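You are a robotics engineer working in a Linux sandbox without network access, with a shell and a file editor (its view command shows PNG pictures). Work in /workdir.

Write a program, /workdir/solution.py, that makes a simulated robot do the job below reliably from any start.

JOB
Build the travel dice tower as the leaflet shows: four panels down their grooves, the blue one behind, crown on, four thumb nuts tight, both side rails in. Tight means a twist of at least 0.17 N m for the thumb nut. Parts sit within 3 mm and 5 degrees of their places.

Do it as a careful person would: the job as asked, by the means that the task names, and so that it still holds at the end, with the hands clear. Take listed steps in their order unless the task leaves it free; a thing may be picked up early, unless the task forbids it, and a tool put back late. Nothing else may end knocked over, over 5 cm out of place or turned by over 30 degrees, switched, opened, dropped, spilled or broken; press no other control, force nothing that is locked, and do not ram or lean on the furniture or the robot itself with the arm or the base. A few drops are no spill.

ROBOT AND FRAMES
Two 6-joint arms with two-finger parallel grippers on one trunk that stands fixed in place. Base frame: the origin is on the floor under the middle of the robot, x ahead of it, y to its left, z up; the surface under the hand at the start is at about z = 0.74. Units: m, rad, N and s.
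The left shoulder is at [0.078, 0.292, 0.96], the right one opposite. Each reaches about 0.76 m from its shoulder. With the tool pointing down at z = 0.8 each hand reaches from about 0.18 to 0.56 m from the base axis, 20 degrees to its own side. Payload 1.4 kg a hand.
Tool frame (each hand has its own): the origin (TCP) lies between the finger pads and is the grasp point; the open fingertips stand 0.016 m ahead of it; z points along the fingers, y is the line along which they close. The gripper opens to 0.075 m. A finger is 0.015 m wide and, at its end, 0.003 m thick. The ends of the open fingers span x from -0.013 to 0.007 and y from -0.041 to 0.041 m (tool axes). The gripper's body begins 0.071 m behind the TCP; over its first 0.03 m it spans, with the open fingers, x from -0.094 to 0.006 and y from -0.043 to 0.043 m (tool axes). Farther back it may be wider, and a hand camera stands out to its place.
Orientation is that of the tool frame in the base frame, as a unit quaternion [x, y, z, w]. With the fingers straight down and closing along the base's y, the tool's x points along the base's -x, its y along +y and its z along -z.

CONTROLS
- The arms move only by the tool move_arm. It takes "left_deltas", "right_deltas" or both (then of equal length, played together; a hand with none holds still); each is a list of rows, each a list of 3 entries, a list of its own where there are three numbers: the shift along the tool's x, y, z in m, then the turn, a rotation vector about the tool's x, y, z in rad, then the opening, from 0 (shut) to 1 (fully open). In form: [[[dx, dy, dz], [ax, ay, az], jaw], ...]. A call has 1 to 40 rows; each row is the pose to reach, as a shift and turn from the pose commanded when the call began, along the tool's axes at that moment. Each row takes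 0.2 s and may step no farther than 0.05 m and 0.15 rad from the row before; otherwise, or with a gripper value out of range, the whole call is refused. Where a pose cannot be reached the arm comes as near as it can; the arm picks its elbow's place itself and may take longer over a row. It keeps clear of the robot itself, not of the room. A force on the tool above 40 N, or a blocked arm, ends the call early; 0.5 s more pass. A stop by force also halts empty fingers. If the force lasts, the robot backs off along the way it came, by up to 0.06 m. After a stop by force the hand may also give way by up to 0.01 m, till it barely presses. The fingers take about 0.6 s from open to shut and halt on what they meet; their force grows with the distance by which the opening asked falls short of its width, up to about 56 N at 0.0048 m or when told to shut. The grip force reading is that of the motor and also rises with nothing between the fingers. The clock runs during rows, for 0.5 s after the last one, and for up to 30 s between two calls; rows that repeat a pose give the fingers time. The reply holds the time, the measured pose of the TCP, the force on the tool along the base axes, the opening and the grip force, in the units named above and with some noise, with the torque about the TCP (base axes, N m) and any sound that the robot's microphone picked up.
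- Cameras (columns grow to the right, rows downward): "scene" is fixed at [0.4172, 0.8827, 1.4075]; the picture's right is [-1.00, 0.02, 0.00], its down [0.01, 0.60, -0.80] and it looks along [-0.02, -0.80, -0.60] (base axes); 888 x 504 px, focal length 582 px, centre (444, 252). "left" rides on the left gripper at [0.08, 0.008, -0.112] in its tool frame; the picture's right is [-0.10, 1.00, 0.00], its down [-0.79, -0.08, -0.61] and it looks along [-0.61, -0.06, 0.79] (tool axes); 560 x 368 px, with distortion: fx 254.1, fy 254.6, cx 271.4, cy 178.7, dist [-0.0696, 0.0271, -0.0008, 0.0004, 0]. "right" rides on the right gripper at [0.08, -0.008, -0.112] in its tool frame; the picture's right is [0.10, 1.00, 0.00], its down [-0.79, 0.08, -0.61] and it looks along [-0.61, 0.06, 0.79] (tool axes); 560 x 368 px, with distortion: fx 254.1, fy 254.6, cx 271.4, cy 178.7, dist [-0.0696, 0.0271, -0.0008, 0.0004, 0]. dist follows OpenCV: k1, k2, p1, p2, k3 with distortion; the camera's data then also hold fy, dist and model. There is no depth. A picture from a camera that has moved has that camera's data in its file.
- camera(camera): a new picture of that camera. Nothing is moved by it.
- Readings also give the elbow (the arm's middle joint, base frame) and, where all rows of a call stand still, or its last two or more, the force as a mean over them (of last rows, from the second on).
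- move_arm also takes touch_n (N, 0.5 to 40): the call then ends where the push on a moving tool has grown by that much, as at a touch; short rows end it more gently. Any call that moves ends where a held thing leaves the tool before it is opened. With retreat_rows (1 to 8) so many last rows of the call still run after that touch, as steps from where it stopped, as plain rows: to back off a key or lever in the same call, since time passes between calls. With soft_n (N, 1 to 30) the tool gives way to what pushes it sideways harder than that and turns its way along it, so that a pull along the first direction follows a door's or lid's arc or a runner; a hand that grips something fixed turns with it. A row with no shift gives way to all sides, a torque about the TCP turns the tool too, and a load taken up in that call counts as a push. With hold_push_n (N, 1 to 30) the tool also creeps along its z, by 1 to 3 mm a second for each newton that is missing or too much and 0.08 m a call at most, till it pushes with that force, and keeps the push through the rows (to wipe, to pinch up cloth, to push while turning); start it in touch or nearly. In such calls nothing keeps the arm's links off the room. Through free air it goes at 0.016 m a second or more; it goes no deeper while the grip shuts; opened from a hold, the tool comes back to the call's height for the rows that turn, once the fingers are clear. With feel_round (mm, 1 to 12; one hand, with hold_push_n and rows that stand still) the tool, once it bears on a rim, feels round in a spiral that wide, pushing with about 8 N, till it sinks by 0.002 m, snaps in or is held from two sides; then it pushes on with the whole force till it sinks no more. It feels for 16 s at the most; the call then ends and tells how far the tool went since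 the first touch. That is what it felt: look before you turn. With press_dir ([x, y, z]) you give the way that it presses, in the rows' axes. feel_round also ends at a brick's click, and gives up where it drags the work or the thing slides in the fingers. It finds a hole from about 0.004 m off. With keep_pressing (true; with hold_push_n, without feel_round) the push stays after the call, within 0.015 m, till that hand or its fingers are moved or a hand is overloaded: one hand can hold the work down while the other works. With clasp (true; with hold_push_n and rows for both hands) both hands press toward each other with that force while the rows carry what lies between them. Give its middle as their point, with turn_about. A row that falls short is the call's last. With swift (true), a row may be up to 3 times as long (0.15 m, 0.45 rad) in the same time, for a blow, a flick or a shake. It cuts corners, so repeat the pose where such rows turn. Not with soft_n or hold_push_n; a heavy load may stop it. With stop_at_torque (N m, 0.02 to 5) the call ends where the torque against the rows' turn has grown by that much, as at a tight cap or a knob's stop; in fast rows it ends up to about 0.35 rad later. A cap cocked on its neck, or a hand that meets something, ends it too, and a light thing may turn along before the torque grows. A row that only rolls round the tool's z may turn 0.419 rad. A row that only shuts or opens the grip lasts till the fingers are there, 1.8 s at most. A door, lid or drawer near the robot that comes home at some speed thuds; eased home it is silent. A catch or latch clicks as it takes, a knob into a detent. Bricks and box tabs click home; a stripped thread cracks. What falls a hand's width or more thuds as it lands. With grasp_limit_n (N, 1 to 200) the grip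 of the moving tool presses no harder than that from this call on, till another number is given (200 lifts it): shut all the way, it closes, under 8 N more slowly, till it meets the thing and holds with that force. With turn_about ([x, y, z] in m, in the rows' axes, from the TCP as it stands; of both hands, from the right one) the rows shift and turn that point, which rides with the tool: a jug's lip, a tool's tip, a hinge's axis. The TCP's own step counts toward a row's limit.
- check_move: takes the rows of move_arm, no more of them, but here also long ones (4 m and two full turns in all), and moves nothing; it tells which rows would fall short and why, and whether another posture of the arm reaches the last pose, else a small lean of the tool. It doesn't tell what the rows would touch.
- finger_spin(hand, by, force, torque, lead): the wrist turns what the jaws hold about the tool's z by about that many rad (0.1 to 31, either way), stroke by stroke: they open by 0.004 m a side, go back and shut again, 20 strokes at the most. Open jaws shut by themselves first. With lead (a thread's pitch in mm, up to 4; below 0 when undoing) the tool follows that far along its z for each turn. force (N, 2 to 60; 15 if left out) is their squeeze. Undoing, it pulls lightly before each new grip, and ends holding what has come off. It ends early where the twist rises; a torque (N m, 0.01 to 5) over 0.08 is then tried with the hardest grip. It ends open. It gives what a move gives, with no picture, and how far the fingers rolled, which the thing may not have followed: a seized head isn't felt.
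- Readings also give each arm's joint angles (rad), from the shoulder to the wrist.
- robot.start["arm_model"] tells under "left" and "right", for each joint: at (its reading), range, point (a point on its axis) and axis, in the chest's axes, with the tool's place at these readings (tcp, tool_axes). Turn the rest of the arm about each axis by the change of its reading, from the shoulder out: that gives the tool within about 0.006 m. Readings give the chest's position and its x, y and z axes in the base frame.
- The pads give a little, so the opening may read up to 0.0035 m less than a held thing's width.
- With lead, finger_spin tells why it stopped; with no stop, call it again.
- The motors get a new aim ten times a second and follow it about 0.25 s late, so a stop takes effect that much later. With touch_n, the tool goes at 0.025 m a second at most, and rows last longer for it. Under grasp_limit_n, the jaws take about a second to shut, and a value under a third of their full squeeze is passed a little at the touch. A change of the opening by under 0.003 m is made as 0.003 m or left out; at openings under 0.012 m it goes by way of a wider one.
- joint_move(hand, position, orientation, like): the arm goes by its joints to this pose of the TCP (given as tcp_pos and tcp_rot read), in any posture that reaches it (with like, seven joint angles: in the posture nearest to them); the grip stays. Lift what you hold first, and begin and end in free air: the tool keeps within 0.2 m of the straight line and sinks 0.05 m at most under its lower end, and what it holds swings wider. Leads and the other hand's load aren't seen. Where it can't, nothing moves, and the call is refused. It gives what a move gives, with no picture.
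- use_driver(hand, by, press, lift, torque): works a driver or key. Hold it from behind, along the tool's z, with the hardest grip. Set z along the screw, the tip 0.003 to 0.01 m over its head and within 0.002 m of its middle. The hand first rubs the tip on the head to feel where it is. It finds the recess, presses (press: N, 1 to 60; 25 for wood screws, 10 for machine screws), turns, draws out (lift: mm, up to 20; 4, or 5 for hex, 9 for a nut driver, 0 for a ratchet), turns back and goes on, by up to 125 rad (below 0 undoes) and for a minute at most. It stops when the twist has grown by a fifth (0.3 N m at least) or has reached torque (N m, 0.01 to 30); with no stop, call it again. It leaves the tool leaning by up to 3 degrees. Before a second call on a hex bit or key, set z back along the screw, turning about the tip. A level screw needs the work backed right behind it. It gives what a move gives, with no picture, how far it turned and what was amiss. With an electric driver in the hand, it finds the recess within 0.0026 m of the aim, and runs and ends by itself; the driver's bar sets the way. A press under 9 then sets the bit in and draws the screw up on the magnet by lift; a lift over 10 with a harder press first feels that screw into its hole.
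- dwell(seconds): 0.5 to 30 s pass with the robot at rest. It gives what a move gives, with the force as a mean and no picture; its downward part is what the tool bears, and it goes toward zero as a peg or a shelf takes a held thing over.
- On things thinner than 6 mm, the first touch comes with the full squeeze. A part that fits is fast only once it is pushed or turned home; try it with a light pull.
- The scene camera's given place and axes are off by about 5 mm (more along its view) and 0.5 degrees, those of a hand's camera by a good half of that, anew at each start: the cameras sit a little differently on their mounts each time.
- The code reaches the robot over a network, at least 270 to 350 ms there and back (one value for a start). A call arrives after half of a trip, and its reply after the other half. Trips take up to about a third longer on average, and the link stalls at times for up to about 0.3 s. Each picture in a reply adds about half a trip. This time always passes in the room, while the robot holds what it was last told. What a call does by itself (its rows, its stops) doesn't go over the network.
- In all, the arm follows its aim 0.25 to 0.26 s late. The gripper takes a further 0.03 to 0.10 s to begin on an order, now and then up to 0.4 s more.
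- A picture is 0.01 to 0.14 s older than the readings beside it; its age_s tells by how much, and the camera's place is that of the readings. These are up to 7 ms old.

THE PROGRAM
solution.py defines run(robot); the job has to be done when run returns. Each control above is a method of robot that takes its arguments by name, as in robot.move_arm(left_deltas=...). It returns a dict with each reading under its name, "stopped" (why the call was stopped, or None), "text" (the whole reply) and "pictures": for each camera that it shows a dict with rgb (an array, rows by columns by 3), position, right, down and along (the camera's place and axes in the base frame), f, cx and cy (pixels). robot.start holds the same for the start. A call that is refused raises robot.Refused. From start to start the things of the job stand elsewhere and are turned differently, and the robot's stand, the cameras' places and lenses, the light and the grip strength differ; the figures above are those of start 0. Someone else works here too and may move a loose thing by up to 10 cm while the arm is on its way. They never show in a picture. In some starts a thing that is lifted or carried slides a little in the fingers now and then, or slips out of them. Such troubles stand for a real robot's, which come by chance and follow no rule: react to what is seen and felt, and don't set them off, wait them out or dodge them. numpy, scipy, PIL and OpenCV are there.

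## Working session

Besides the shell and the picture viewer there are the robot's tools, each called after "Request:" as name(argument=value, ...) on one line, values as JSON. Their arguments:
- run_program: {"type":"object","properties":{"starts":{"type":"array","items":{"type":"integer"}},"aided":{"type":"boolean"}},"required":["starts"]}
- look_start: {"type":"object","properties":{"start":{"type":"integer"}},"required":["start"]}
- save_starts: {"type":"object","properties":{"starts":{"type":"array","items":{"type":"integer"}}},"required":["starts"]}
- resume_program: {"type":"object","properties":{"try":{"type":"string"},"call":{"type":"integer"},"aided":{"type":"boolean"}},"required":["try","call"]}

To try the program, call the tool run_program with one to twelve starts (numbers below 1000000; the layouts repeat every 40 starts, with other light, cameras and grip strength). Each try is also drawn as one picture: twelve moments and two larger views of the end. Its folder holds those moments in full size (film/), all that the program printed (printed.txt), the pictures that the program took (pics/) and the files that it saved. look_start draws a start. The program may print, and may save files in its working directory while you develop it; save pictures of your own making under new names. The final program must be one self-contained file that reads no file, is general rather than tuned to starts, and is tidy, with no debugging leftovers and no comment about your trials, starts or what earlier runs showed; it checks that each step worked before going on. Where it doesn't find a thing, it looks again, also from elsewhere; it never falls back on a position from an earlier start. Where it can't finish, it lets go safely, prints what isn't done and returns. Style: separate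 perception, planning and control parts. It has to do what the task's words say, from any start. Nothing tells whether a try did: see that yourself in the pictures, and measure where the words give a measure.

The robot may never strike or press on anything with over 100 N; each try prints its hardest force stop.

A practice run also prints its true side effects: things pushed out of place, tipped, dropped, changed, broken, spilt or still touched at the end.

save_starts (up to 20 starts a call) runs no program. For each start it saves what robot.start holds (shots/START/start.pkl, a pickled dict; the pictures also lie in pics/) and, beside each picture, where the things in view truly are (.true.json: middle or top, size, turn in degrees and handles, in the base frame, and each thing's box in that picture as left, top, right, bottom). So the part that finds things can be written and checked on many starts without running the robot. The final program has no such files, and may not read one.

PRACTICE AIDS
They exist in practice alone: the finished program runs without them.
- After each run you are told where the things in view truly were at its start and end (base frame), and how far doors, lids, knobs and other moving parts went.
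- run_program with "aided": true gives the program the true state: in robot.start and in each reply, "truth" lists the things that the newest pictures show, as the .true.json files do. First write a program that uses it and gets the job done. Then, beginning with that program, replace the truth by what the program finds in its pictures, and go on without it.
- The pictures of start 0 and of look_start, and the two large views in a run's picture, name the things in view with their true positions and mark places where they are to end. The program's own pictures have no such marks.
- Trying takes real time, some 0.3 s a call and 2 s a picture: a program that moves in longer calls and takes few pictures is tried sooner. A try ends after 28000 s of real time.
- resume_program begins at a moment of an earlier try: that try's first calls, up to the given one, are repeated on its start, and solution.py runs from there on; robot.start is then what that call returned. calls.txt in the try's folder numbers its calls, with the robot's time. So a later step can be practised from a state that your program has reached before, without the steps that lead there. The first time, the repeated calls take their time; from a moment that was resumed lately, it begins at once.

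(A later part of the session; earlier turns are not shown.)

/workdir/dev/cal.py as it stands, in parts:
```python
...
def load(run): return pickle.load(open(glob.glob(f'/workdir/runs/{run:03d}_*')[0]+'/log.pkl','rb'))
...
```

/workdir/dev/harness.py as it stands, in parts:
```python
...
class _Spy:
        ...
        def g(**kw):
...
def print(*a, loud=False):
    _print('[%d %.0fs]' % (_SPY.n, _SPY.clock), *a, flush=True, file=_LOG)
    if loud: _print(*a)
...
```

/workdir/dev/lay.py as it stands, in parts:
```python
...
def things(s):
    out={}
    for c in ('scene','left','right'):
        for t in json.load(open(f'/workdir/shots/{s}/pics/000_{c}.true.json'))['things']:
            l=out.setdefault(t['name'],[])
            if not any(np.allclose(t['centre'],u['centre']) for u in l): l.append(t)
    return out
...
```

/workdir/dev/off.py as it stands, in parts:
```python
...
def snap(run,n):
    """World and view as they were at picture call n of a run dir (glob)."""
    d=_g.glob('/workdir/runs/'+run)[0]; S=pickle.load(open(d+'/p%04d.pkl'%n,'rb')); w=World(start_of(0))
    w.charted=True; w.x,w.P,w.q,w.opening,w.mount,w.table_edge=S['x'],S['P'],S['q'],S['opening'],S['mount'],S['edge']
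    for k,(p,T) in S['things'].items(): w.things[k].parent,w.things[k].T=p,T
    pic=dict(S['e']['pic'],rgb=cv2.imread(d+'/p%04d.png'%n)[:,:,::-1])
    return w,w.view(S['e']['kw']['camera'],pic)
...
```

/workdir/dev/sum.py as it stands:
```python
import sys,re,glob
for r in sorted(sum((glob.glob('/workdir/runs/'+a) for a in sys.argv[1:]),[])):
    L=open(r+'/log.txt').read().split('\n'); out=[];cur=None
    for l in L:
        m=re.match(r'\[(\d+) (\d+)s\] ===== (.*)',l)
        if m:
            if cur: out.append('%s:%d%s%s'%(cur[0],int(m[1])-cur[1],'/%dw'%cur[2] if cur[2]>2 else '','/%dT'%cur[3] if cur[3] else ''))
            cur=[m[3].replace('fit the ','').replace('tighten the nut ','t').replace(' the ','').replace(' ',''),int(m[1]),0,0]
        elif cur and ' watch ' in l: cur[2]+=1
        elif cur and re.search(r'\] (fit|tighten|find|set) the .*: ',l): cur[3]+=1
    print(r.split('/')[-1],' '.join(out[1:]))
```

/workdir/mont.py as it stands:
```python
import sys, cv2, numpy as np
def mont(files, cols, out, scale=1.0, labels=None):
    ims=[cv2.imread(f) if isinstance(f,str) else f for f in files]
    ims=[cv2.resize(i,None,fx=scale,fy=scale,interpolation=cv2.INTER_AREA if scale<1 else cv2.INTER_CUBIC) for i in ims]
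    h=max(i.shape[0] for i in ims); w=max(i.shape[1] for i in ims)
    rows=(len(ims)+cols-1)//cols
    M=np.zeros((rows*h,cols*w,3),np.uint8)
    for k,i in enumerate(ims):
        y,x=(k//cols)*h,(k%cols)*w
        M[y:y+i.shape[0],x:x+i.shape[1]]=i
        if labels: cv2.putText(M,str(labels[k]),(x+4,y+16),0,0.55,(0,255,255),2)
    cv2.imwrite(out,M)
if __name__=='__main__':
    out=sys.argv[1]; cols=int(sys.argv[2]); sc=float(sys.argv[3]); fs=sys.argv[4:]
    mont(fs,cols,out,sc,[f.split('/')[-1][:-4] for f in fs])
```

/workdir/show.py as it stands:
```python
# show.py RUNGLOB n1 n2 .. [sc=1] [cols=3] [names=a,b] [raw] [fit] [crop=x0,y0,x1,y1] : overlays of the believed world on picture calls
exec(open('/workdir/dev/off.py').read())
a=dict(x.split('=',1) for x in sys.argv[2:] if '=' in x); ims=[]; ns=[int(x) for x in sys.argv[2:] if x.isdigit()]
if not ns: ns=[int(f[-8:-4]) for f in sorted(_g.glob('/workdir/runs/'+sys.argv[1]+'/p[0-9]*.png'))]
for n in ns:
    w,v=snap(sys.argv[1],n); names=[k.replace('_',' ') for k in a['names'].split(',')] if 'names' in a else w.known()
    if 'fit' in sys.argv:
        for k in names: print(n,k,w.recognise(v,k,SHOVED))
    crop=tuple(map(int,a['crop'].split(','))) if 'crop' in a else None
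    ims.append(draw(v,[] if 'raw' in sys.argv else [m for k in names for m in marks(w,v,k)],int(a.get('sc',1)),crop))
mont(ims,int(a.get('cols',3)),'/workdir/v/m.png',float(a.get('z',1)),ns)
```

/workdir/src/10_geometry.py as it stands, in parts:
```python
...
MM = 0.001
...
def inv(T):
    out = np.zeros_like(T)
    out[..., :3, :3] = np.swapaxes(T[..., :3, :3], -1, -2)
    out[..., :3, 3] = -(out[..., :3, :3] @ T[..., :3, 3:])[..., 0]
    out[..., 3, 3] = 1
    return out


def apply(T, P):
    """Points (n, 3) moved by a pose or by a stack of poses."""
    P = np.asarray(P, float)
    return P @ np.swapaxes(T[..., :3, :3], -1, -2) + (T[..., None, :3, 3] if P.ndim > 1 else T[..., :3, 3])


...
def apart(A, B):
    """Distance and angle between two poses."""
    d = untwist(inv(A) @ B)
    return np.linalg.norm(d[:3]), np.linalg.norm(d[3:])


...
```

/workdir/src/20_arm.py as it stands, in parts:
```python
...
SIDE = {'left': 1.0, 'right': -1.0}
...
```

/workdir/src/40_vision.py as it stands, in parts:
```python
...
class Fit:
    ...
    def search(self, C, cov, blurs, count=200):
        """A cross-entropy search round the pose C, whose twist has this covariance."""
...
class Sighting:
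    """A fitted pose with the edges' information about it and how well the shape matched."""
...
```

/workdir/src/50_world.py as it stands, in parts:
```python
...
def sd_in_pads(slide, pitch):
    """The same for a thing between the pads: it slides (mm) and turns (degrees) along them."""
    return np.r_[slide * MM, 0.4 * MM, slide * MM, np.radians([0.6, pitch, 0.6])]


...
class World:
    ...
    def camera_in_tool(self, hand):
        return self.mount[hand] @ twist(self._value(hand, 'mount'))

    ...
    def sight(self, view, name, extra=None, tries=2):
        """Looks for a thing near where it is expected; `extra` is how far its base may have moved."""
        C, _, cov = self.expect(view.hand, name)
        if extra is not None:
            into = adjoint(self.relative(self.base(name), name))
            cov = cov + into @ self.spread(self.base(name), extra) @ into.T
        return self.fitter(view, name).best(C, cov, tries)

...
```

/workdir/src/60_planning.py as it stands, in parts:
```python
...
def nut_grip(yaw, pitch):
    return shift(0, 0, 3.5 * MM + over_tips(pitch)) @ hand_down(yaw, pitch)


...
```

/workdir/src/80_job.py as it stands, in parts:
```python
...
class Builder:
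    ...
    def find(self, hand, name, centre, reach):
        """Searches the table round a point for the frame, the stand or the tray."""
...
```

```bash
cd /workdir; python dev/sum.py '026*'; sed -n '/===== fit the nut 4/,/===== tighten the nut 1/p' runs/026_start47/log.txt | cut -c1-150 | grep -v -E "see . (crown|tray) True" | head -100
```

```text
026_start45 findkit:53 setframe:20 yellow:29 red:28 blue:30 clear:29 crown:25 nut1:29 nut2:38/4w nut3:26 nut4:26 t1:61 t2:65 t3:64 t4:91 rail1:24 rail2:22
026_start47 findkit:33 setframe:19 yellow:26 red:27 blue:27 clear:31/3w crown:25 nut1:40/4w/1T nut2:42/4w/1T nut3:35/4w nut4:183/7w/5T t1:67 t2:62 t3:59
026_start49 findkit:25 setframe:19 yellow:27 red:28 blue:30 clear:27 crown:27 nut1:31/3w nut2:82/5w/2T nut3:26 nut4:35/3w t1:62 t2:67 t3:60 t4:84/1T rail1:25 rail2:32/1T
026_start55 findkit:32 setframe:20 yellow:28 red:31 blue:28 clear:30/3w crown:24 nut1:30 nut2:30 nut3:24 nut4:28 t1:61 t2:67 t3:66 t4:67 rail1:26 rail2:25
026_start59 findkit:29 setframe:19 yellow:28 red:27 blue:29 clear:30/3w crown:28 nut1:29 nut2:30/3w nut3:29/3w nut4:25 t1:62 t2:65 t3:59 t4:60 rail1:23 rail2:24
026_start68 findkit:32 setframe:19 yellow:33 red:27 blue:42/5w/1T clear:30/3w crown:24 nut1:40/4w nut2:34/4w nut3:39/5w nut4:33/4w t1:65 t2:60 t3:68 t4:58 rail1:25 rail2:72/6w/2T
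026_start70 findkit:27 setframe:17 yellow:27 red:27 blue:30 clear:31/3w crown:27 nut1:31 nut2:71/5w/1T nut3:35/3w nut4:36/1T t1:63
026_start71 findkit:26 setframe:34 yellow:30 red:30 blue:27 clear:27 crown:28 nut1:28 nut2:29/3w nut3:25 nut4:34/4w t1:68 t2:59 t3:72 t4:58 rail1:25 rail2:25
[305 762s] ===== fit the nut 4
[307 775s]   see r nut 4 True (0.59 n66 c0.7 s1) moved 0.3 0.0 0.1s
[311 782s] gripped nut 4 0.0213 [-0.      0.0005  0.0014 -0.0035 -0.0026  0.0073]
[313 785s]   see r nut 4 True (0.71 n54 c0.8 s7) moved 0.8 2.2 0.2s
[314 788s] # 314 move_arm ['stopped in row 6 (right hand): the held thing left the tool; the commanded pose is now the measured one']
[314 788s] fit the nut 4: the right arm stopped: stopped in row 6 (right hand): the held thing left the tool; the commanded pose is now the measured o
[319 798s]   see l frame True (0.69 n819 c1.0 s2) moved 0.1 0.0 0.1s
[323 809s]   see l frame True (0.60 n82 c1.0 s1) moved 0.0 0.0 0.1s
[323 809s]   see l nut 4 False (0.16 n48 c0.0 s16) moved 0.0 0.0 0.1s
[325 815s]   see l frame True (0.56 n52 c1.0 s1) moved 0.0 0.0 0.3s
[325 815s]   see l nut 4 False (0.14 n70 c0.0 s1) moved 0.0 0.0 0.1s
[327 819s]   see r nut 4 False (0.04 n72 c0.0 s0) moved 0.0 0.0 0.1s
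[329 823s]   see r nut 4 False (0.07 n72 c0.0 s2) moved 0.0 0.0 0.1s
[331 828s]   see r frame True (0.71 n441 c1.0 s15) moved 0.2 0.1 0.2s
[331 828s]   scan nut 4 0.45 0.42 0.37
[333 834s]   see r frame True (0.67 n52 c1.0 s1) moved 0.1 0.0 0.2s
[333 834s]   scan nut 4 0.37
[335 840s]   see r frame True (0.70 n282 c0.8 s8) moved 0.1 0.0 0.3s
[335 840s]   scan nut 4 0.49 0.47
[336 852s] fit the nut 4: the left arm has no free way
[338 855s]   see l frame True (0.59 n542 c0.8 s1) moved 0.1 0.0 0.2s
[342 863s]   see r nut 4 False (0.29 n65 c0.6 s0) (0.35 n66 c0.8 s8) moved 0.0 0.0 0.4s
[344 868s]   see r nut 4 False (0.29 n72 c0.8 s3) (0.36 n72 c0.9 s2) moved 0.0 0.0 0.4s
[346 872s]   see l frame True (0.51 n162 c0.5 s1) moved 0.0 0.0 0.1s
[346 872s]   see l nut 4 False (0.19 n51 c0.0 s7) moved 0.0 0.0 0.1s
[348 878s]   see l frame True (0.68 n161 c1.0 s7) moved 0.1 0.0 0.4s
[348 878s]   see l nut 4 False (0.13 n67 c0.1 s7) moved 0.0 0.0 0.1s
[350 883s]   see r nut 4 False (0.07 n66 c0.0 s1) moved 0.0 0.0 0.1s
[352 887s]   see r nut 4 False (0.08 n71 c0.0 s0) moved 0.0 0.0 0.1s
[354 892s]   see r frame True (0.74 n916 c1.0 s7) moved 0.0 0.0 0.1s
[354 892s]   scan nut 4 0.45
[356 897s]   see r frame True (0.69 n487 c0.7 s3) moved 0.0 0.0 0.2s
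[356 897s]   scan nut 4 0.49 0.38
[358 909s]   see l nut 4 False (0.20 n62 c0.7 s5) (0.24 n61 c0.7 s26) moved 0.0 0.0 0.2s
[358 909s] fit the nut 4: the nut 4 is not where it was
[362 921s]   see l frame True (0.65 n939 c1.0 s2) moved 0.0 0.0 0.1s
[366 928s]   see r nut 4 False (0.34 n69 c0.6 s6) (0.36 n69 c0.6 s7) moved 0.0 0.0 0.4s
[368 934s]   see r nut 4 True (0.42 n68 c0.9 s0) moved 0.2 0.0 0.2s
[369 944s] fit the nut 4: the right arm has no free way
[372 951s]   see l frame True (0.71 n774 c1.0 s1) moved 0.0 0.0 0.1s
[376 961s]   see r nut 4 False (0.39 n74 c1.0 s4) (0.42 n73 c1.0 s4) moved 0.0 0.0 0.4s
[378 966s]   see r nut 4 False (0.34 n66 c0.7 s0) (0.35 n66 c0.7 s0) moved 0.0 0.0 0.4s
[380 969s]   see l frame True (0.77 n254 c1.0 s2) moved 0.0 0.0 0.1s
[380 969s]   see l nut 4 False (0.18 n67 c0.0 s2) moved 0.0 0.0 0.1s
[382 976s]   see l frame True (0.66 n399 c0.6 s6) moved 0.0 0.0 0.1s
[382 976s]   see l nut 4 False (0.12 n69 c0.0 s7) moved 0.0 0.0 0.1s
[384 980s]   see r nut 4 False (0.07 n69 c0.0 s0) moved 0.0 0.0 0.1s
[386 983s]   see r nut 4 False (0.06 n70 c0.0 s0) moved 0.0 0.0 0.2s
[388 987s]   see r frame True (0.65 n286 c1.0 s3) moved 0.0 0.0 0.0s
[388 987s]   scan nut 4 0.39
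[390 992s]   see r frame True (0.71 n58 c1.0 s1) moved 0.0 0.0 0.0s
[390 992s]   scan nut 4 0.49 0.49 0.49
[392 1000s]   see r frame True (0.87 n295 c1.0 s14) moved 0.2 0.0 0.2s
[392 1000s]   scan nut 4 0.43 0.42
[394 1012s]   see r nut 4 True (0.42 n66 c0.7 s16) moved 1.7 0.0 0.1s
[399 1022s] gripped nut 4 0.0143 [ 0.0003  0.0003  0.001  -0.001  -0.002  -0.0042]
[401 1025s] fit the nut 4: the fingers missed the nut 4
[406 1036s]   see l frame True (0.69 n778 c1.0 s2) moved 0.0 0.0 0.1s
[410 1045s]   see r nut 4 False (0.37 n64 c0.9 s29) (0.39 n64 c0.9 s30) moved 0.0 0.0 0.3s
[412 1052s]   see r nut 4 True (0.50 n66 c1.0 s19) moved 0.5 0.0 0.2s
[414 1066s]   see r nut 4 True (0.44 n65 c1.0 s62) moved 3.8 0.0 0.1s
[418 1074s] gripped nut 4 0.0213 [ 0.0009 -0.0012  0.001   0.0059  0.0006 -0.0006]
[420 1076s]   see r nut 4 True (0.58 n51 c1.0 s3) moved 0.8 1.1 0.2s
[424 1091s]   see r frame True (0.77 n201 c1.0 s5) moved 0.0 0.0 0.1s
[424 1091s]   see r nut 4 True (0.47 n51 c1.0 s1) moved 0.2 0.2 0.0s
[425 1091s]   see l frame True (0.76 n178 c0.8 s13) moved 0.1 0.0 0.1s
[425 1091s]   see l nut 4 False (0.28 n30 c0.6 s0) moved 0.0 0.0 0.0s
[425 1091s] watch [-1.6739 -0.4133  9.3171  0.0025  0.0043  0.0001] doubt 1.40
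[427 1095s]   see r frame True (0.74 n203 c1.0 s4) moved 0.0 0.0 0.1s
[427 1095s]   see r nut 4 True (0.46 n51 c1.0 s1) moved 0.2 0.1 0.0s
[428 1095s]   see l frame True (0.55 n353 c0.7 s1) moved 0.0 0.0 0.1s
[428 1095s]   see l nut 4 False (0.31 n23 c0.8 s1) moved 0.0 0.0 0.0s
[428 1095s] watch [-1.8302 -0.2861  9.4369  0.0006  0.0044  0.0014] doubt 1.33
[430 1100s]   see r frame True (0.74 n202 c1.0 s2) moved 0.0 0.0 0.1s
[430 1100s]   see r nut 4 True (0.47 n51 c1.0 s1) moved 0.2 0.1 0.0s
[431 1100s]   see l frame True (0.65 n44 c1.0 s1) moved 0.0 0.0 0.1s
[431 1100s] watch [-1.9573 -0.2042  9.6521 -0.0012  0.0043  0.0032] doubt 1.28
[435 1108s]   see r frame True (0.75 n197 c1.0 s2) moved 0.0 0.0 0.1s
[435 1108s]   see r nut 4 True (0.52 n51 c1.0 s1) moved 0.1 0.1 0.0s
[436 1108s]   see l frame True (0.63 n44 c1.0 s1) moved 0.0 0.0 0.1s
[436 1108s] watch [-0.0428 -0.4594  5.6048 -0.0014 -0.0002  0.0031] doubt 1.23
[438 1116s] steer [ 1.4403 -0.4191 -4.    ] -> [ 1.0841 -0.3654  2.1924 -0.0017 -0.0013  0.0099] [-1.5, -2.6, -1.1]
[439 1119s] steer [ 0.   0.  -5.   0.   1.2] -> [ 0.8305 -3.662   2.3532 -0.0241  1.1966 -0.0075] [-0.9, -1.7, -0.8]
[440 1120s] steer [0.  0.  6.  0.  1.2] -> [-0.5947  0.0092  7.0052 -0.0053  1.204   0.0021] [-4.4, -5.8, -3.3]
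[441 1120s]   see r frame True (0.75 n196 c1.0 s1) moved 0.0 0.0 0.3s
[441 1120s]   see r nut 4 True (0.43 n51 c1.0 s0) moved 0.1 0.1 0.0s
[442 1120s]   see l frame True (0.65 n44 c1.0 s1) moved 0.0 0.0 0.1s
[442 1120s]   see l nut 4 False (0.30 n16 c0.8 s1) moved 0.0 0.0 0.0s
[442 1120s] watch [-1.1834 -0.2223  8.4991 -0.0087  1.2024  0.0023] doubt 1.19
[445 1133s] steer [ 1.4403 -0.4191 -4.    ] -> [ 0.7249  0.0581  2.4399 -0.0061 -0.0028  0.0048] [-2.0, -2.4, 0.2]
[446 1136s] steer [ 0.   0.  -5.   0.   1.2] -> [-0.1209 -4.3212  2.497  -0.0305  1.1948 -0.001 ] [-3.2, -3.4, 0.6]
[447 1137s] steer [0.  0.  6.  0.  1.2] -> [-1.8496  0.0644  6.4387 -0.0081  1.1938  0.0033] [-1.4, -1.6, -0.3]
[448 1137s]   see r frame True (0.81 n193 c1.0 s1) moved 0.0 0.0 0.3s
[448 1137s]   see r nut 4 True (0.50 n51 c1.0 s0) moved 0.1 0.1 0.0s
[449 1137s]   see l frame True (0.68 n43 c1.0 s1) moved 0.0 0.0 0.1s
[449 1137s]   see l nut 4 False (0.29 n16 c0.8 s1) moved 0.0 0.0 0.0s
[449 1137s] watch [-2.2275 -0.2669  6.9173 -0.0102  1.1933  0.005 ] doubt 1.15
[452 1149s] steer [ 3.2403 -0.4191 -4.    ] -> [ 2.2669  0.3543  2.2944 -0.0069 -0.0021  0.0099] [-1.9, -3.3, 1.0]
[453 1152s] steer [ 1.8  0.  -5.   0.   1.2] -> [ 2.3582 -4.1344  2.834  -0.0336  1.1984 -0.0027] [2.9, 2.5, 3.2]
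[454 1154s] steer [1.8 0.  6.  0.  1.2] -> [-0.0961  0.1035  5.6949 -0.012   1.1976  0.0045] [-1.0, -1.4, -0.5]
```

```bash
cd /workdir && cat > dev/slips.py <<'EOF'
exec(open('/workdir/dev/off.py').read())
import re
for r in sorted(sum((_g.glob('/workdir/runs/'+a) for a in sys.argv[1:]),[])):
    run=r.split('/')[-1]; txt=open(r+'/log.txt').read()
    if not os.path.exists(r+'/calls.pkl'): continue
    L={e['n']:e for e in pickle.load(open(r+'/calls.pkl','rb'))}
    for m in re.finditer(r'# (\d+) move_arm \[.stopped in row (\d+) \((\w+) hand\): the held thing left',txt):
        n=int(m[1]); h=m[3]; g=list(re.finditer(r'\[(\d+) (\d+)s\] gripped (\w+ ?\d?) ([\d.]+)',txt[:m.start()]))[-1]; k=int(g[1])
        R=Rotation.from_quat(L[k]['r'][h+'_tcp_rot']).as_matrix(); rows=L[n]['kw'][h+'_deltas']
        print(run,g[3],'w',g[4],'pitch %.2f'%math.acos(-R[2,2]),'call +%d'%(n-k),'row %s/%d'%(m[2],len(rows)),'t +%.1f'%(L[n]['r']['clock']-L[k]['r']['clock']),'from',np.array(L[k]['r'][h+'_tcp_pos']),'at',np.array(L[n]['r'][h+'_tcp_pos']),'w now',L[n]['r'][h+'_grip_width'],[l for l in L[n]['r'] if 'sound' in l or 'hear' in l])
EOF
python dev/slips.py '02[3456]*'; python - <<'EOF'
import glob,re
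for r in sorted(glob.glob('/workdir/runs/02[3456]*')):
    held=None; out=''
    for l in open(r+'/log.txt'):
        m=re.search(r'gripped (\w+ ?\d?) 0.0',l)
        if m: held=m[1].strip(); first=True
        if ' steer ' in l or '=====' in l: held=None
        m=held and re.search(r'see . %s True .* moved ([\d.]+) ([\d.]+)'%held,l)
        if m and (float(m[1])>3.2 or float(m[2])>3.5): out+=' %s%s:%s/%s'%(held,'' if first else '*',m[1],m[2])
        if m: first=False
    print(r[-12:],out)
EOF
```

```text
024_start82 nut 4 w 0.0212 pitch 0.44 call +1 row 6/6 t +2.6 from [ 0.576 -0.427  0.771] at [ 0.572 -0.426  0.795] w now 0.0 []
025_start79 nut 3 w 0.0229 pitch 0.42 call +4 row 4/26 t +8.1 from [ 0.433 -0.221  0.766] at [ 0.507 -0.168  0.867] w now 0.0 []
026_start47 nut 2 w 0.022 pitch 0.71 call +23 row 10/18 t +48.0 from [ 0.363 -0.326  0.77 ] at [0.343 0.164 0.951] w now 0.0 []
026_start47 nut 4 w 0.0213 pitch 0.42 call +3 row 6/17 t +5.2 from [ 0.4   -0.261  0.767] at [ 0.444 -0.111  0.878] w now 0.0 []
026_start49 nut 1 w 0.0213 pitch 0.78 call +30 row 2/2 t +69.6 from [ 0.553 -0.228  0.763] at [ 0.487 -0.273  0.769] w now 0.0 []
026_start70 nut 4 w 0.0212 pitch 0.72 call +18 row 8/10 t +40.5 from [ 0.427 -0.279  0.768] at [0.377 0.13  0.944] w now 0.0 []
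/023_start42 
/023_start43  red:3.7/0.6 blue*:5.3/0.9 rail 1:28.2/0.9
/023_start57  yellow*:3.6/1.1 blue:5.0/0.8 blue*:4.0/0.8 rail 2*:3.4/0.4
/023_start65  blue:3.8/0.8 blue*:4.3/1.1
/024_start44  red:3.8/1.3 blue*:3.8/0.8 rail 1:3.9/0.7
/024_start73  yellow*:3.4/0.6 rail 1:3.5/2.0
/024_start75  red:4.5/3.4 red*:4.9/4.0 blue*:3.4/0.7
/024_start82  yellow:8.6/0.8 red:3.5/0.9 red*:4.1/0.5 blue:4.4/0.7 blue*:4.9/1.3 nut 1*:4.2/0.5 nut 2*:3.4/1.2 nut 3*:3.1/20.9 nut 3*:1.2/11.4 nut 3*:1.5/4.6
025_start115  yellow:3.5/0.3 red:4.0/0.8 blue*:4.1/0.7
/025_start51  crown*:4.8/2.0
/025_start66  red:3.4/0.3 red*:5.6/1.0 blue:3.9/0.6 crown*:6.8/2.1
/025_start79  blue*:13.2/6.0
/026_start45  red:3.4/0.6 clear:3.9/1.1 nut 2*:1.0/4.9
/026_start47  clear*:3.8/0.1 nut 4*:3.8/0.0
/026_start49  rail 1:3.3/1.6 rail 2:3.4/1.3
/026_start55 
/026_start59  blue:4.8/0.9 blue*:3.4/0.7 clear*:3.3/0.6
/026_start68  blue:16.3/5.7 blue*:11.9/5.5 blue*:16.6/7.6 blue*:17.5/7.0
/026_start70  red:4.1/0.5 nut 3*:5.6/1.2
/026_start71  blue:5.6/1.1 rail 1:3.5/0.6
```

```bash
cd /workdir && cat > dev/t17.py <<'EOF'
exec(open('/workdir/dev/off.py').read())
import re
rows=[]
for r in sorted(sum((_g.glob('/workdir/runs/'+a) for a in sys.argv[1:]),[])):
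    run=r.split('/')[-1]; txt=open(r+'/log.txt').read()
    if not os.path.exists(r+'/calls.pkl'): continue
    for m in re.finditer(r'\[(\d+) (\d+)s\] gripped (nut \d) ([\d.]+)',txt):
        k=int(m[1]); name=m[3]
        nxt=[int(x) for x in re.findall(r'\[(\d+) \d+s\] watch',txt[m.end():m.end()+2500])]
        if not nxt or float(m[4])<0.018: continue
        S=pickle.load(open(r+'/p%04d.pkl'%nxt[0],'rb')); p,T=S['things'][name]
        if p not in SIDE: continue
        G=inv(T); pitch=math.atan2(T[0,2],-T[2,2])
        rows.append((pitch,float(m[4])*1e3,*(apply(T,(0,0,0.009))*1e3)))
rows=np.array(sorted(rows))
for lo in np.arange(-0.95,0.9,0.15):
    R=rows[(rows[:,0]>=lo)&(rows[:,0]<lo+0.15)]
    if len(R): print('%.2f n%d'%(lo+.075,len(R)),'w',np.sort(R[:,1]),'nut mid in tool',R[:,2:].mean(0).round(1),R[:,2:].std(0).round(1))
for p in (-0.4,0,0.2,0.4,0.7):
    G=nut_grip(0,p); print(p,'pitch as above %.2f'%math.atan2(inv(G)[0,2],-inv(G)[2,2]),(apply(G,np.array([(5,0,0),(5,0,16),(-10,0,13),(-15,0,5)])*MM)[:,::2]*1e3).round(1).tolist())
EOF
python dev/t17.py '02[3456]*'
```

```text
-0.72 n16 w [21.1 21.1 21.1 21.1 21.1 21.1 21.2 21.2 21.3 21.3 22.  22.3 22.4 22.4 22.6 22.6] nut mid in tool [9.  0.  9.4] [1.2 0.2 0.8]
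-0.57 n7 w [20.9 21.1 21.1 21.2 22.1 22.6 22.7] nut mid in tool [ 7.4  0.1 10.8] [1.1 0.1 0.6]
-0.42 n30 w [21.  21.1 21.1 21.1 21.1 21.1 21.1 21.1 21.1 21.1 21.1 21.2 21.2 21.3 21.3 21.3 21.3 22.3 22.5 22.6 22.6 22.6 22.6 22.6 22.6 22.6 22.7 22.8 22.8 22.9] nut mid in tool [ 5.4  0.1 11.8] [1.  0.1 0.9]
-0.27 n29 w [21.  21.  21.1 21.1 21.1 21.2 21.2 21.2 21.3 21.3 21.3 22.1 22.3 22.3 22.4 22.4 22.4 22.4 22.4 22.4 22.6 22.6 22.6 22.6 22.6 22.6 22.7 22.8 22.8] nut mid in tool [ 3.4  0.1 12.2] [0.8 0.1 0.8]
-0.4 pitch as above 0.40 [[-4.6, 22.1], [-10.8, 7.4], [4.1, 4.3], [11.9, 9.7]]
0 pitch as above 0.00 [[-5.0, 19.5], [-5.0, 3.5], [10.0, 6.5], [15.0, 14.5]]
0.2 pitch as above -0.20 [[-4.9, 20.2], [-1.7, 4.5], [12.4, 10.4], [15.7, 19.2]]
0.4 pitch as above -0.40 [[-4.6, 20.2], [1.6, 5.4], [14.3, 14.1], [15.8, 23.4]]
0.7 pitch as above -0.70 [[-3.8, 19.0], [6.5, 6.7], [16.0, 18.7], [14.7, 28.0]]
```

```bash
cd /workdir && cat > dev/t18.py <<'EOF'
exec(open('/workdir/dev/off.py').read())
import re
for r in sorted(sum((_g.glob('/workdir/runs/'+a) for a in sys.argv[1:]),[])):
    run=r.split('/')[-1]; txt=open(r+'/log.txt').read(); out=''
    for m in re.finditer(r'\[(\d+) (\d+)s\] gripped (\w+ ?\d?) ([\d.]+) ',txt):
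        name=m[3].strip()
        if name=='frame': continue
        part=txt[m.end():]; part=part[:part.find(' steer ')]
        C=[]
        for x in re.finditer(r'\[(\d+) \d+s\]   see (.) %s True'%name,part):
            w,v=snap(run,int(x[1]))
            if w.things[name].parent!=v.hand: continue
            s=max([s for s in (w.sight(v,name,e) for e in (None,sd_in_pads(3,3),sd_in_pads(8,9))) if s],key=Sighting.merit)
            C.append(w.camera_in_tool(v.hand)@s.C if not C else cam@s.C); cam=w.camera_in_tool(v.hand) if len(C)==1 else cam
            if len(C)==1: p0=apply(inv(C[0]),(0,0,0.01)); d=apply(C[0],p0)-apply(inv(G0:=inv(w.things[name].T)),p0); ds=[(0,d,apart(C[0],w.things[name].T)[1])]
            else: ds.append((len(C)-1,apply(C[-1],p0)-apply(C[-2],p0),apart(C[-1],C[-2])[1]))
        for k,d,a in ds if C else []:
            if np.linalg.norm(d)>(0.0035 if k==0 else 0.002) or a>0.07: out+=' %s#%d%s%.0f°'%(name,k,(d*1e3).round().astype(int).tolist(),math.degrees(a))
    print(run[4:],out,flush=True)
EOF
timeout 560 python dev/t18.py '024_start82' '025_start79' '026_start47' '026_start49' '026_start68' '026_start70' '026_start59' 023_start43
```

```text
start43  blue#1[1, 0, -2]1° blue#2[-1, -2, -3]5° nut 1#4[-6, 0, 23]26° nut 2#0[-11, 0, 18]12° nut 2#2[1, 0, -2]1° nut 2#3[-1, 0, 2]0° nut 2#4[1, 0, -2]0° nut 3#0[-2, 0, 4]1° nut 4#0[-2, 0, 4]3° nut 4#1[-8, 0, 28]34° nut 4#2[10, 0, -31]33° rail 1#0[-24, 0, 18]6° rail 1#1[0, 0, -1]6°
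start82  yellow#0[3, 0, 10]1° red#1[-1, 0, 3]0° blue#0[-5, 0, 5]1° blue#1[0, 1, -10]2° blue#2[3, 0, 5]0° clear#3[-1, 1, 5]3° nut 1#0[-4, 1, 5]4° nut 1#1[2, 0, -3]2° nut 2#0[-3, 0, 3]2° nut 3#4[7, 0, -3]43° nut 3#5[-6, 0, 2]44° nut 4#0[-3, 0, 3]2° nut 4#0[-3, 0, 3]2°
start79  yellow#1[0, 0, -2]0° blue#0[-2, -4, 5]4° blue#1[5, 3, 6]7° blue#2[0, 0, 2]1° clear#2[-1, 0, 2]0° nut 1#0[-5, -1, 13]20° nut 1#1[-12, 1, 20]0° nut 2#0[-2, 0, 3]2° nut 3#0[-2, 0, 4]2° nut 3#1[1, 1, -1]120° nut 4#0[3, 1, 5]14° nut 4#1[-9, -1, 15]1° rail 2#1[1, -1, -1]2° rail 2#2[3, 1, 5]6°
start47  yellow#1[1, 0, 3]2° red#1[-1, 0, 2]0° blue#0[-4, -5, 11]6° blue#1[5, 5, -14]6° blue#2[-1, 0, 3]1° clear#1[1, 0, 7]0° nut 2#1[-12, 1, 31]20° nut 4#0[0, 0, 1]4° nut 4#1[7, 4, -8]120° nut 4#0[1, 0, -6]8° nut 4#0[1, 0, -6]8°
start49  blue#0[2, 0, 10]2° blue#1[-4, 0, -8]3° blue#2[4, 0, -3]1° clear#2[2, 0, -2]0° nut 1#0[-15, 0, 21]12° nut 1#1[2, 0, -2]2° nut 2#0[-24, 1, 29]19° nut 2#1[6, -1, -9]1° nut 3#0[-4, 0, 6]2° nut 3#1[-10, 0, 26]32° nut 3#2[11, 0, -29]34° nut 4#0[-16, 0, 23]13° nut 4#1[1, -1, -2]1° nut 4#2[14, 0, -20]13° rail 1#0[-2, 1, 3]2° rail 1#1[7, -1, -1]7° rail 1#2[-5, 1, -1]6° rail 2#0[-1, 2, 4]1° rail 2#1[1, 0, -2]1°
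start59  red#1[2, 0, 1]2° red#2[-2, 0, 1]2° blue#0[-6, -1, 12]1° blue#1[6, 1, -13]1° blue#2[1, 0, 3]2° clear#1[2, 0, -2]3° clear#3[3, 0, -4]1° nut 2#0[-21, 0, 25]19°
start68  yellow#0[-1, 0, 4]0° red#1[-1, 0, 3]1° blue#0[-9, -1, 19]1° blue#1[5, -1, 3]14° blue#2[4, 0, 3]2° blue#3[-8, 0, -7]3° blue#4[16, 1, -4]12° blue#5[-4, 0, -12]2° clear#2[12, 2, -27]1° clear#3[-11, -2, 26]1° nut 1#0[0, 1, 4]5° nut 2#0[-3, 0, 5]2° nut 2#4[1, 0, -2]1° nut 3#0[-1, 0, 4]5° nut 3#1[8, -1, -8]39° nut 3#2[-8, 1, 7]35° nut 3#3[-1, 0, 2]1° nut 3#4[1, 0, -2]6° nut 4#0[-3, 0, 5]3° nut 4#1[1, 0, -2]1° rail 2#1[5, 2, 9]13°
start70  red#0[-4, 0, -2]1° blue#0[-3, -1, 7]0° blue#1[3, 0, -1]1° blue#2[2, 0, -6]0° clear#1[1, 0, -3]1° clear#2[-1, 0, 3]1° nut 1#0[-22, 1, 27]18° nut 1#1[21, 0, -23]21° nut 1#2[-16, 0, 14]20° nut 2#0[-3, 0, 5]3° nut 2#1[2, 0, -4]2° nut 2#0[-2, 0, 3]2° nut 3#0[-1, 0, 3]4° nut 3#1[3, 0, 4]6° nut 3#3[2, 0, -3]1°
```

```bash
cd /workdir && sed -n '/===== fit the blue/,/===== fit the clear/p' runs/026_start68/log.txt | cut -c1-150 | grep -v "frame True" | head -24; sed -n '/===== fit the blue/,/===== fit the clear/p' runs/025_start79/log.txt | cut -c1-150 | grep -v "frame True" | head -12
```

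```text
[111 319s] ===== fit the blue
[113 333s]   see l stand True (0.77 n167 c1.0 s11) moved 0.5 0.1 0.5s
[113 333s]   see l blue True (0.65 n158 c1.0 s5) moved 1.3 0.7 0.2s
[118 344s] gripped blue 0.0039 [ 0.0005 -0.0008 -0.0009  0.0012  0.0041  0.0031]
[120 346s]   see l blue True (0.80 n156 c1.0 s62) moved 16.3 5.7 0.2s
[123 358s]   see l blue True (0.66 n178 c1.0 s7) moved 1.4 0.5 0.2s
[124 358s]   see r blue True (0.35 n127 c1.0 s12) (0.64 n126 c1.0 s90) moved 11.9 5.5 0.4s
[124 358s] watch [42.7972 20.9188 10.609  -0.0123  0.1866 -0.0016] doubt 1.40
[126 365s]   see l blue True (0.77 n159 c1.0 s12) moved 2.7 1.1 0.2s
[127 365s]   see r blue False (0.46 n141 c0.6 s4) (0.52 n139 c0.6 s84) (0.91 n120 c1.0 s880) moved 0.0 0.0 0.5s
[127 365s] watch [40.6781 20.551  10.7173  0.0017  0.174   0.0046] doubt 23.33
[129 373s]   see l blue True (0.84 n141 c1.0 s4) moved 16.6 7.6 0.3s
[130 373s]   see r blue True (0.56 n151 c1.0 s55) moved 17.5 7.0 0.2s
[130 373s] watch [40.8706 21.2825 14.4215 -0.0094  0.195  -0.0013] doubt 2.18
[130 373s] fit the blue: the blue cannot be seen well enough over the frame
[135 389s]   see l blue True (0.78 n151 c1.0 s36) moved 2.6 2.2 0.2s
[136 389s]   see r blue True (0.55 n185 c1.0 s12) moved 2.9 1.5 0.2s
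[136 389s] watch [29.1637 21.1738  2.9082  0.1071  0.1426  0.0102] doubt 0.63
[138 394s]   see l blue True (0.71 n160 c1.0 s15) moved 0.5 0.3 0.0s
[139 394s]   see r blue False (0.48 n194 c1.0 s5) (0.52 n190 c1.0 s19) (0.52 n190 c1.0 s19) moved 0.0 0.0 0.7s
[139 394s] watch [30.5828 -2.0775 10.3271  0.0979  0.1559  0.001 ] doubt 0.69
[142 403s] steer [38.5  -2.   -4.    0.1   0.16] -> [34.2239 -1.731  -3.8716  0.1064  0.1546  0.001 ] [1.3, -0.9, -0.1]
[143 407s] steer [43.5   0.   -4.    0.1   0.08] -> [38.9353  0.6591 -4.1685  0.1104  0.0828  0.0001] [1.3, -1.3, -0.7]
[144 412s] steer [ 40.   0. -16.   0.   0.] -> [37.3853 -0.6389 -2.6366  0.0321 -0.0102 -0.0143] [-0.4, 1.2, 5.9]
[98 252s] ===== fit the blue
[100 266s]   see l stand True (0.83 n93 c1.0 s2) moved 0.1 0.0 0.4s
[100 266s]   see l blue True (0.83 n138 c0.9 s1) moved 0.2 0.3 0.1s
[104 274s] gripped blue 0.0041 [ 0.     -0.0005  0.0013 -0.0018  0.0017 -0.0007]
[106 276s]   see l blue True (0.81 n123 c0.7 s2) moved 2.5 0.5 0.2s
[110 290s]   see l blue True (0.64 n121 c0.8 s2) moved 0.6 0.1 0.1s
[111 290s]   see r blue True (0.24 n120 c0.9 s41) (0.79 n125 c1.0 s344) moved 13.2 6.0 0.4s
[111 290s] watch [20.5149 27.6261 -2.9946  0.1951  0.1613 -0.0128] doubt 1.16
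[113 297s]   see l blue True (0.76 n130 c0.8 s8) moved 1.7 0.7 0.1s
[114 297s]   see r blue True (0.52 n149 c0.6 s4) moved 0.2 0.2 0.0s
[114 297s] watch [19.464  25.4802 -2.9002  0.201   0.1701  0.0004] doubt 0.49
[116 301s]   see l blue True (0.76 n129 c0.8 s0) moved 0.1 0.0 0.0s
```

```bash
cd /workdir && python show.py 026_start68 113 120 123 124 sc=1 cols=2 names=blue >/dev/null; cp v/m.png v/a.png; python show.py 025_start79 100 106 110 111 sc=1 cols=2 names=blue > /dev/null; python - <<'EOF'
import cv2,numpy as np
a,b=cv2.imread('/workdir/v/a.png'),cv2.imread('/workdir/v/m.png'); cv2.imwrite('/workdir/v/m.png',np.vstack([a,b]))
EOF
```

```text
(no output)
```

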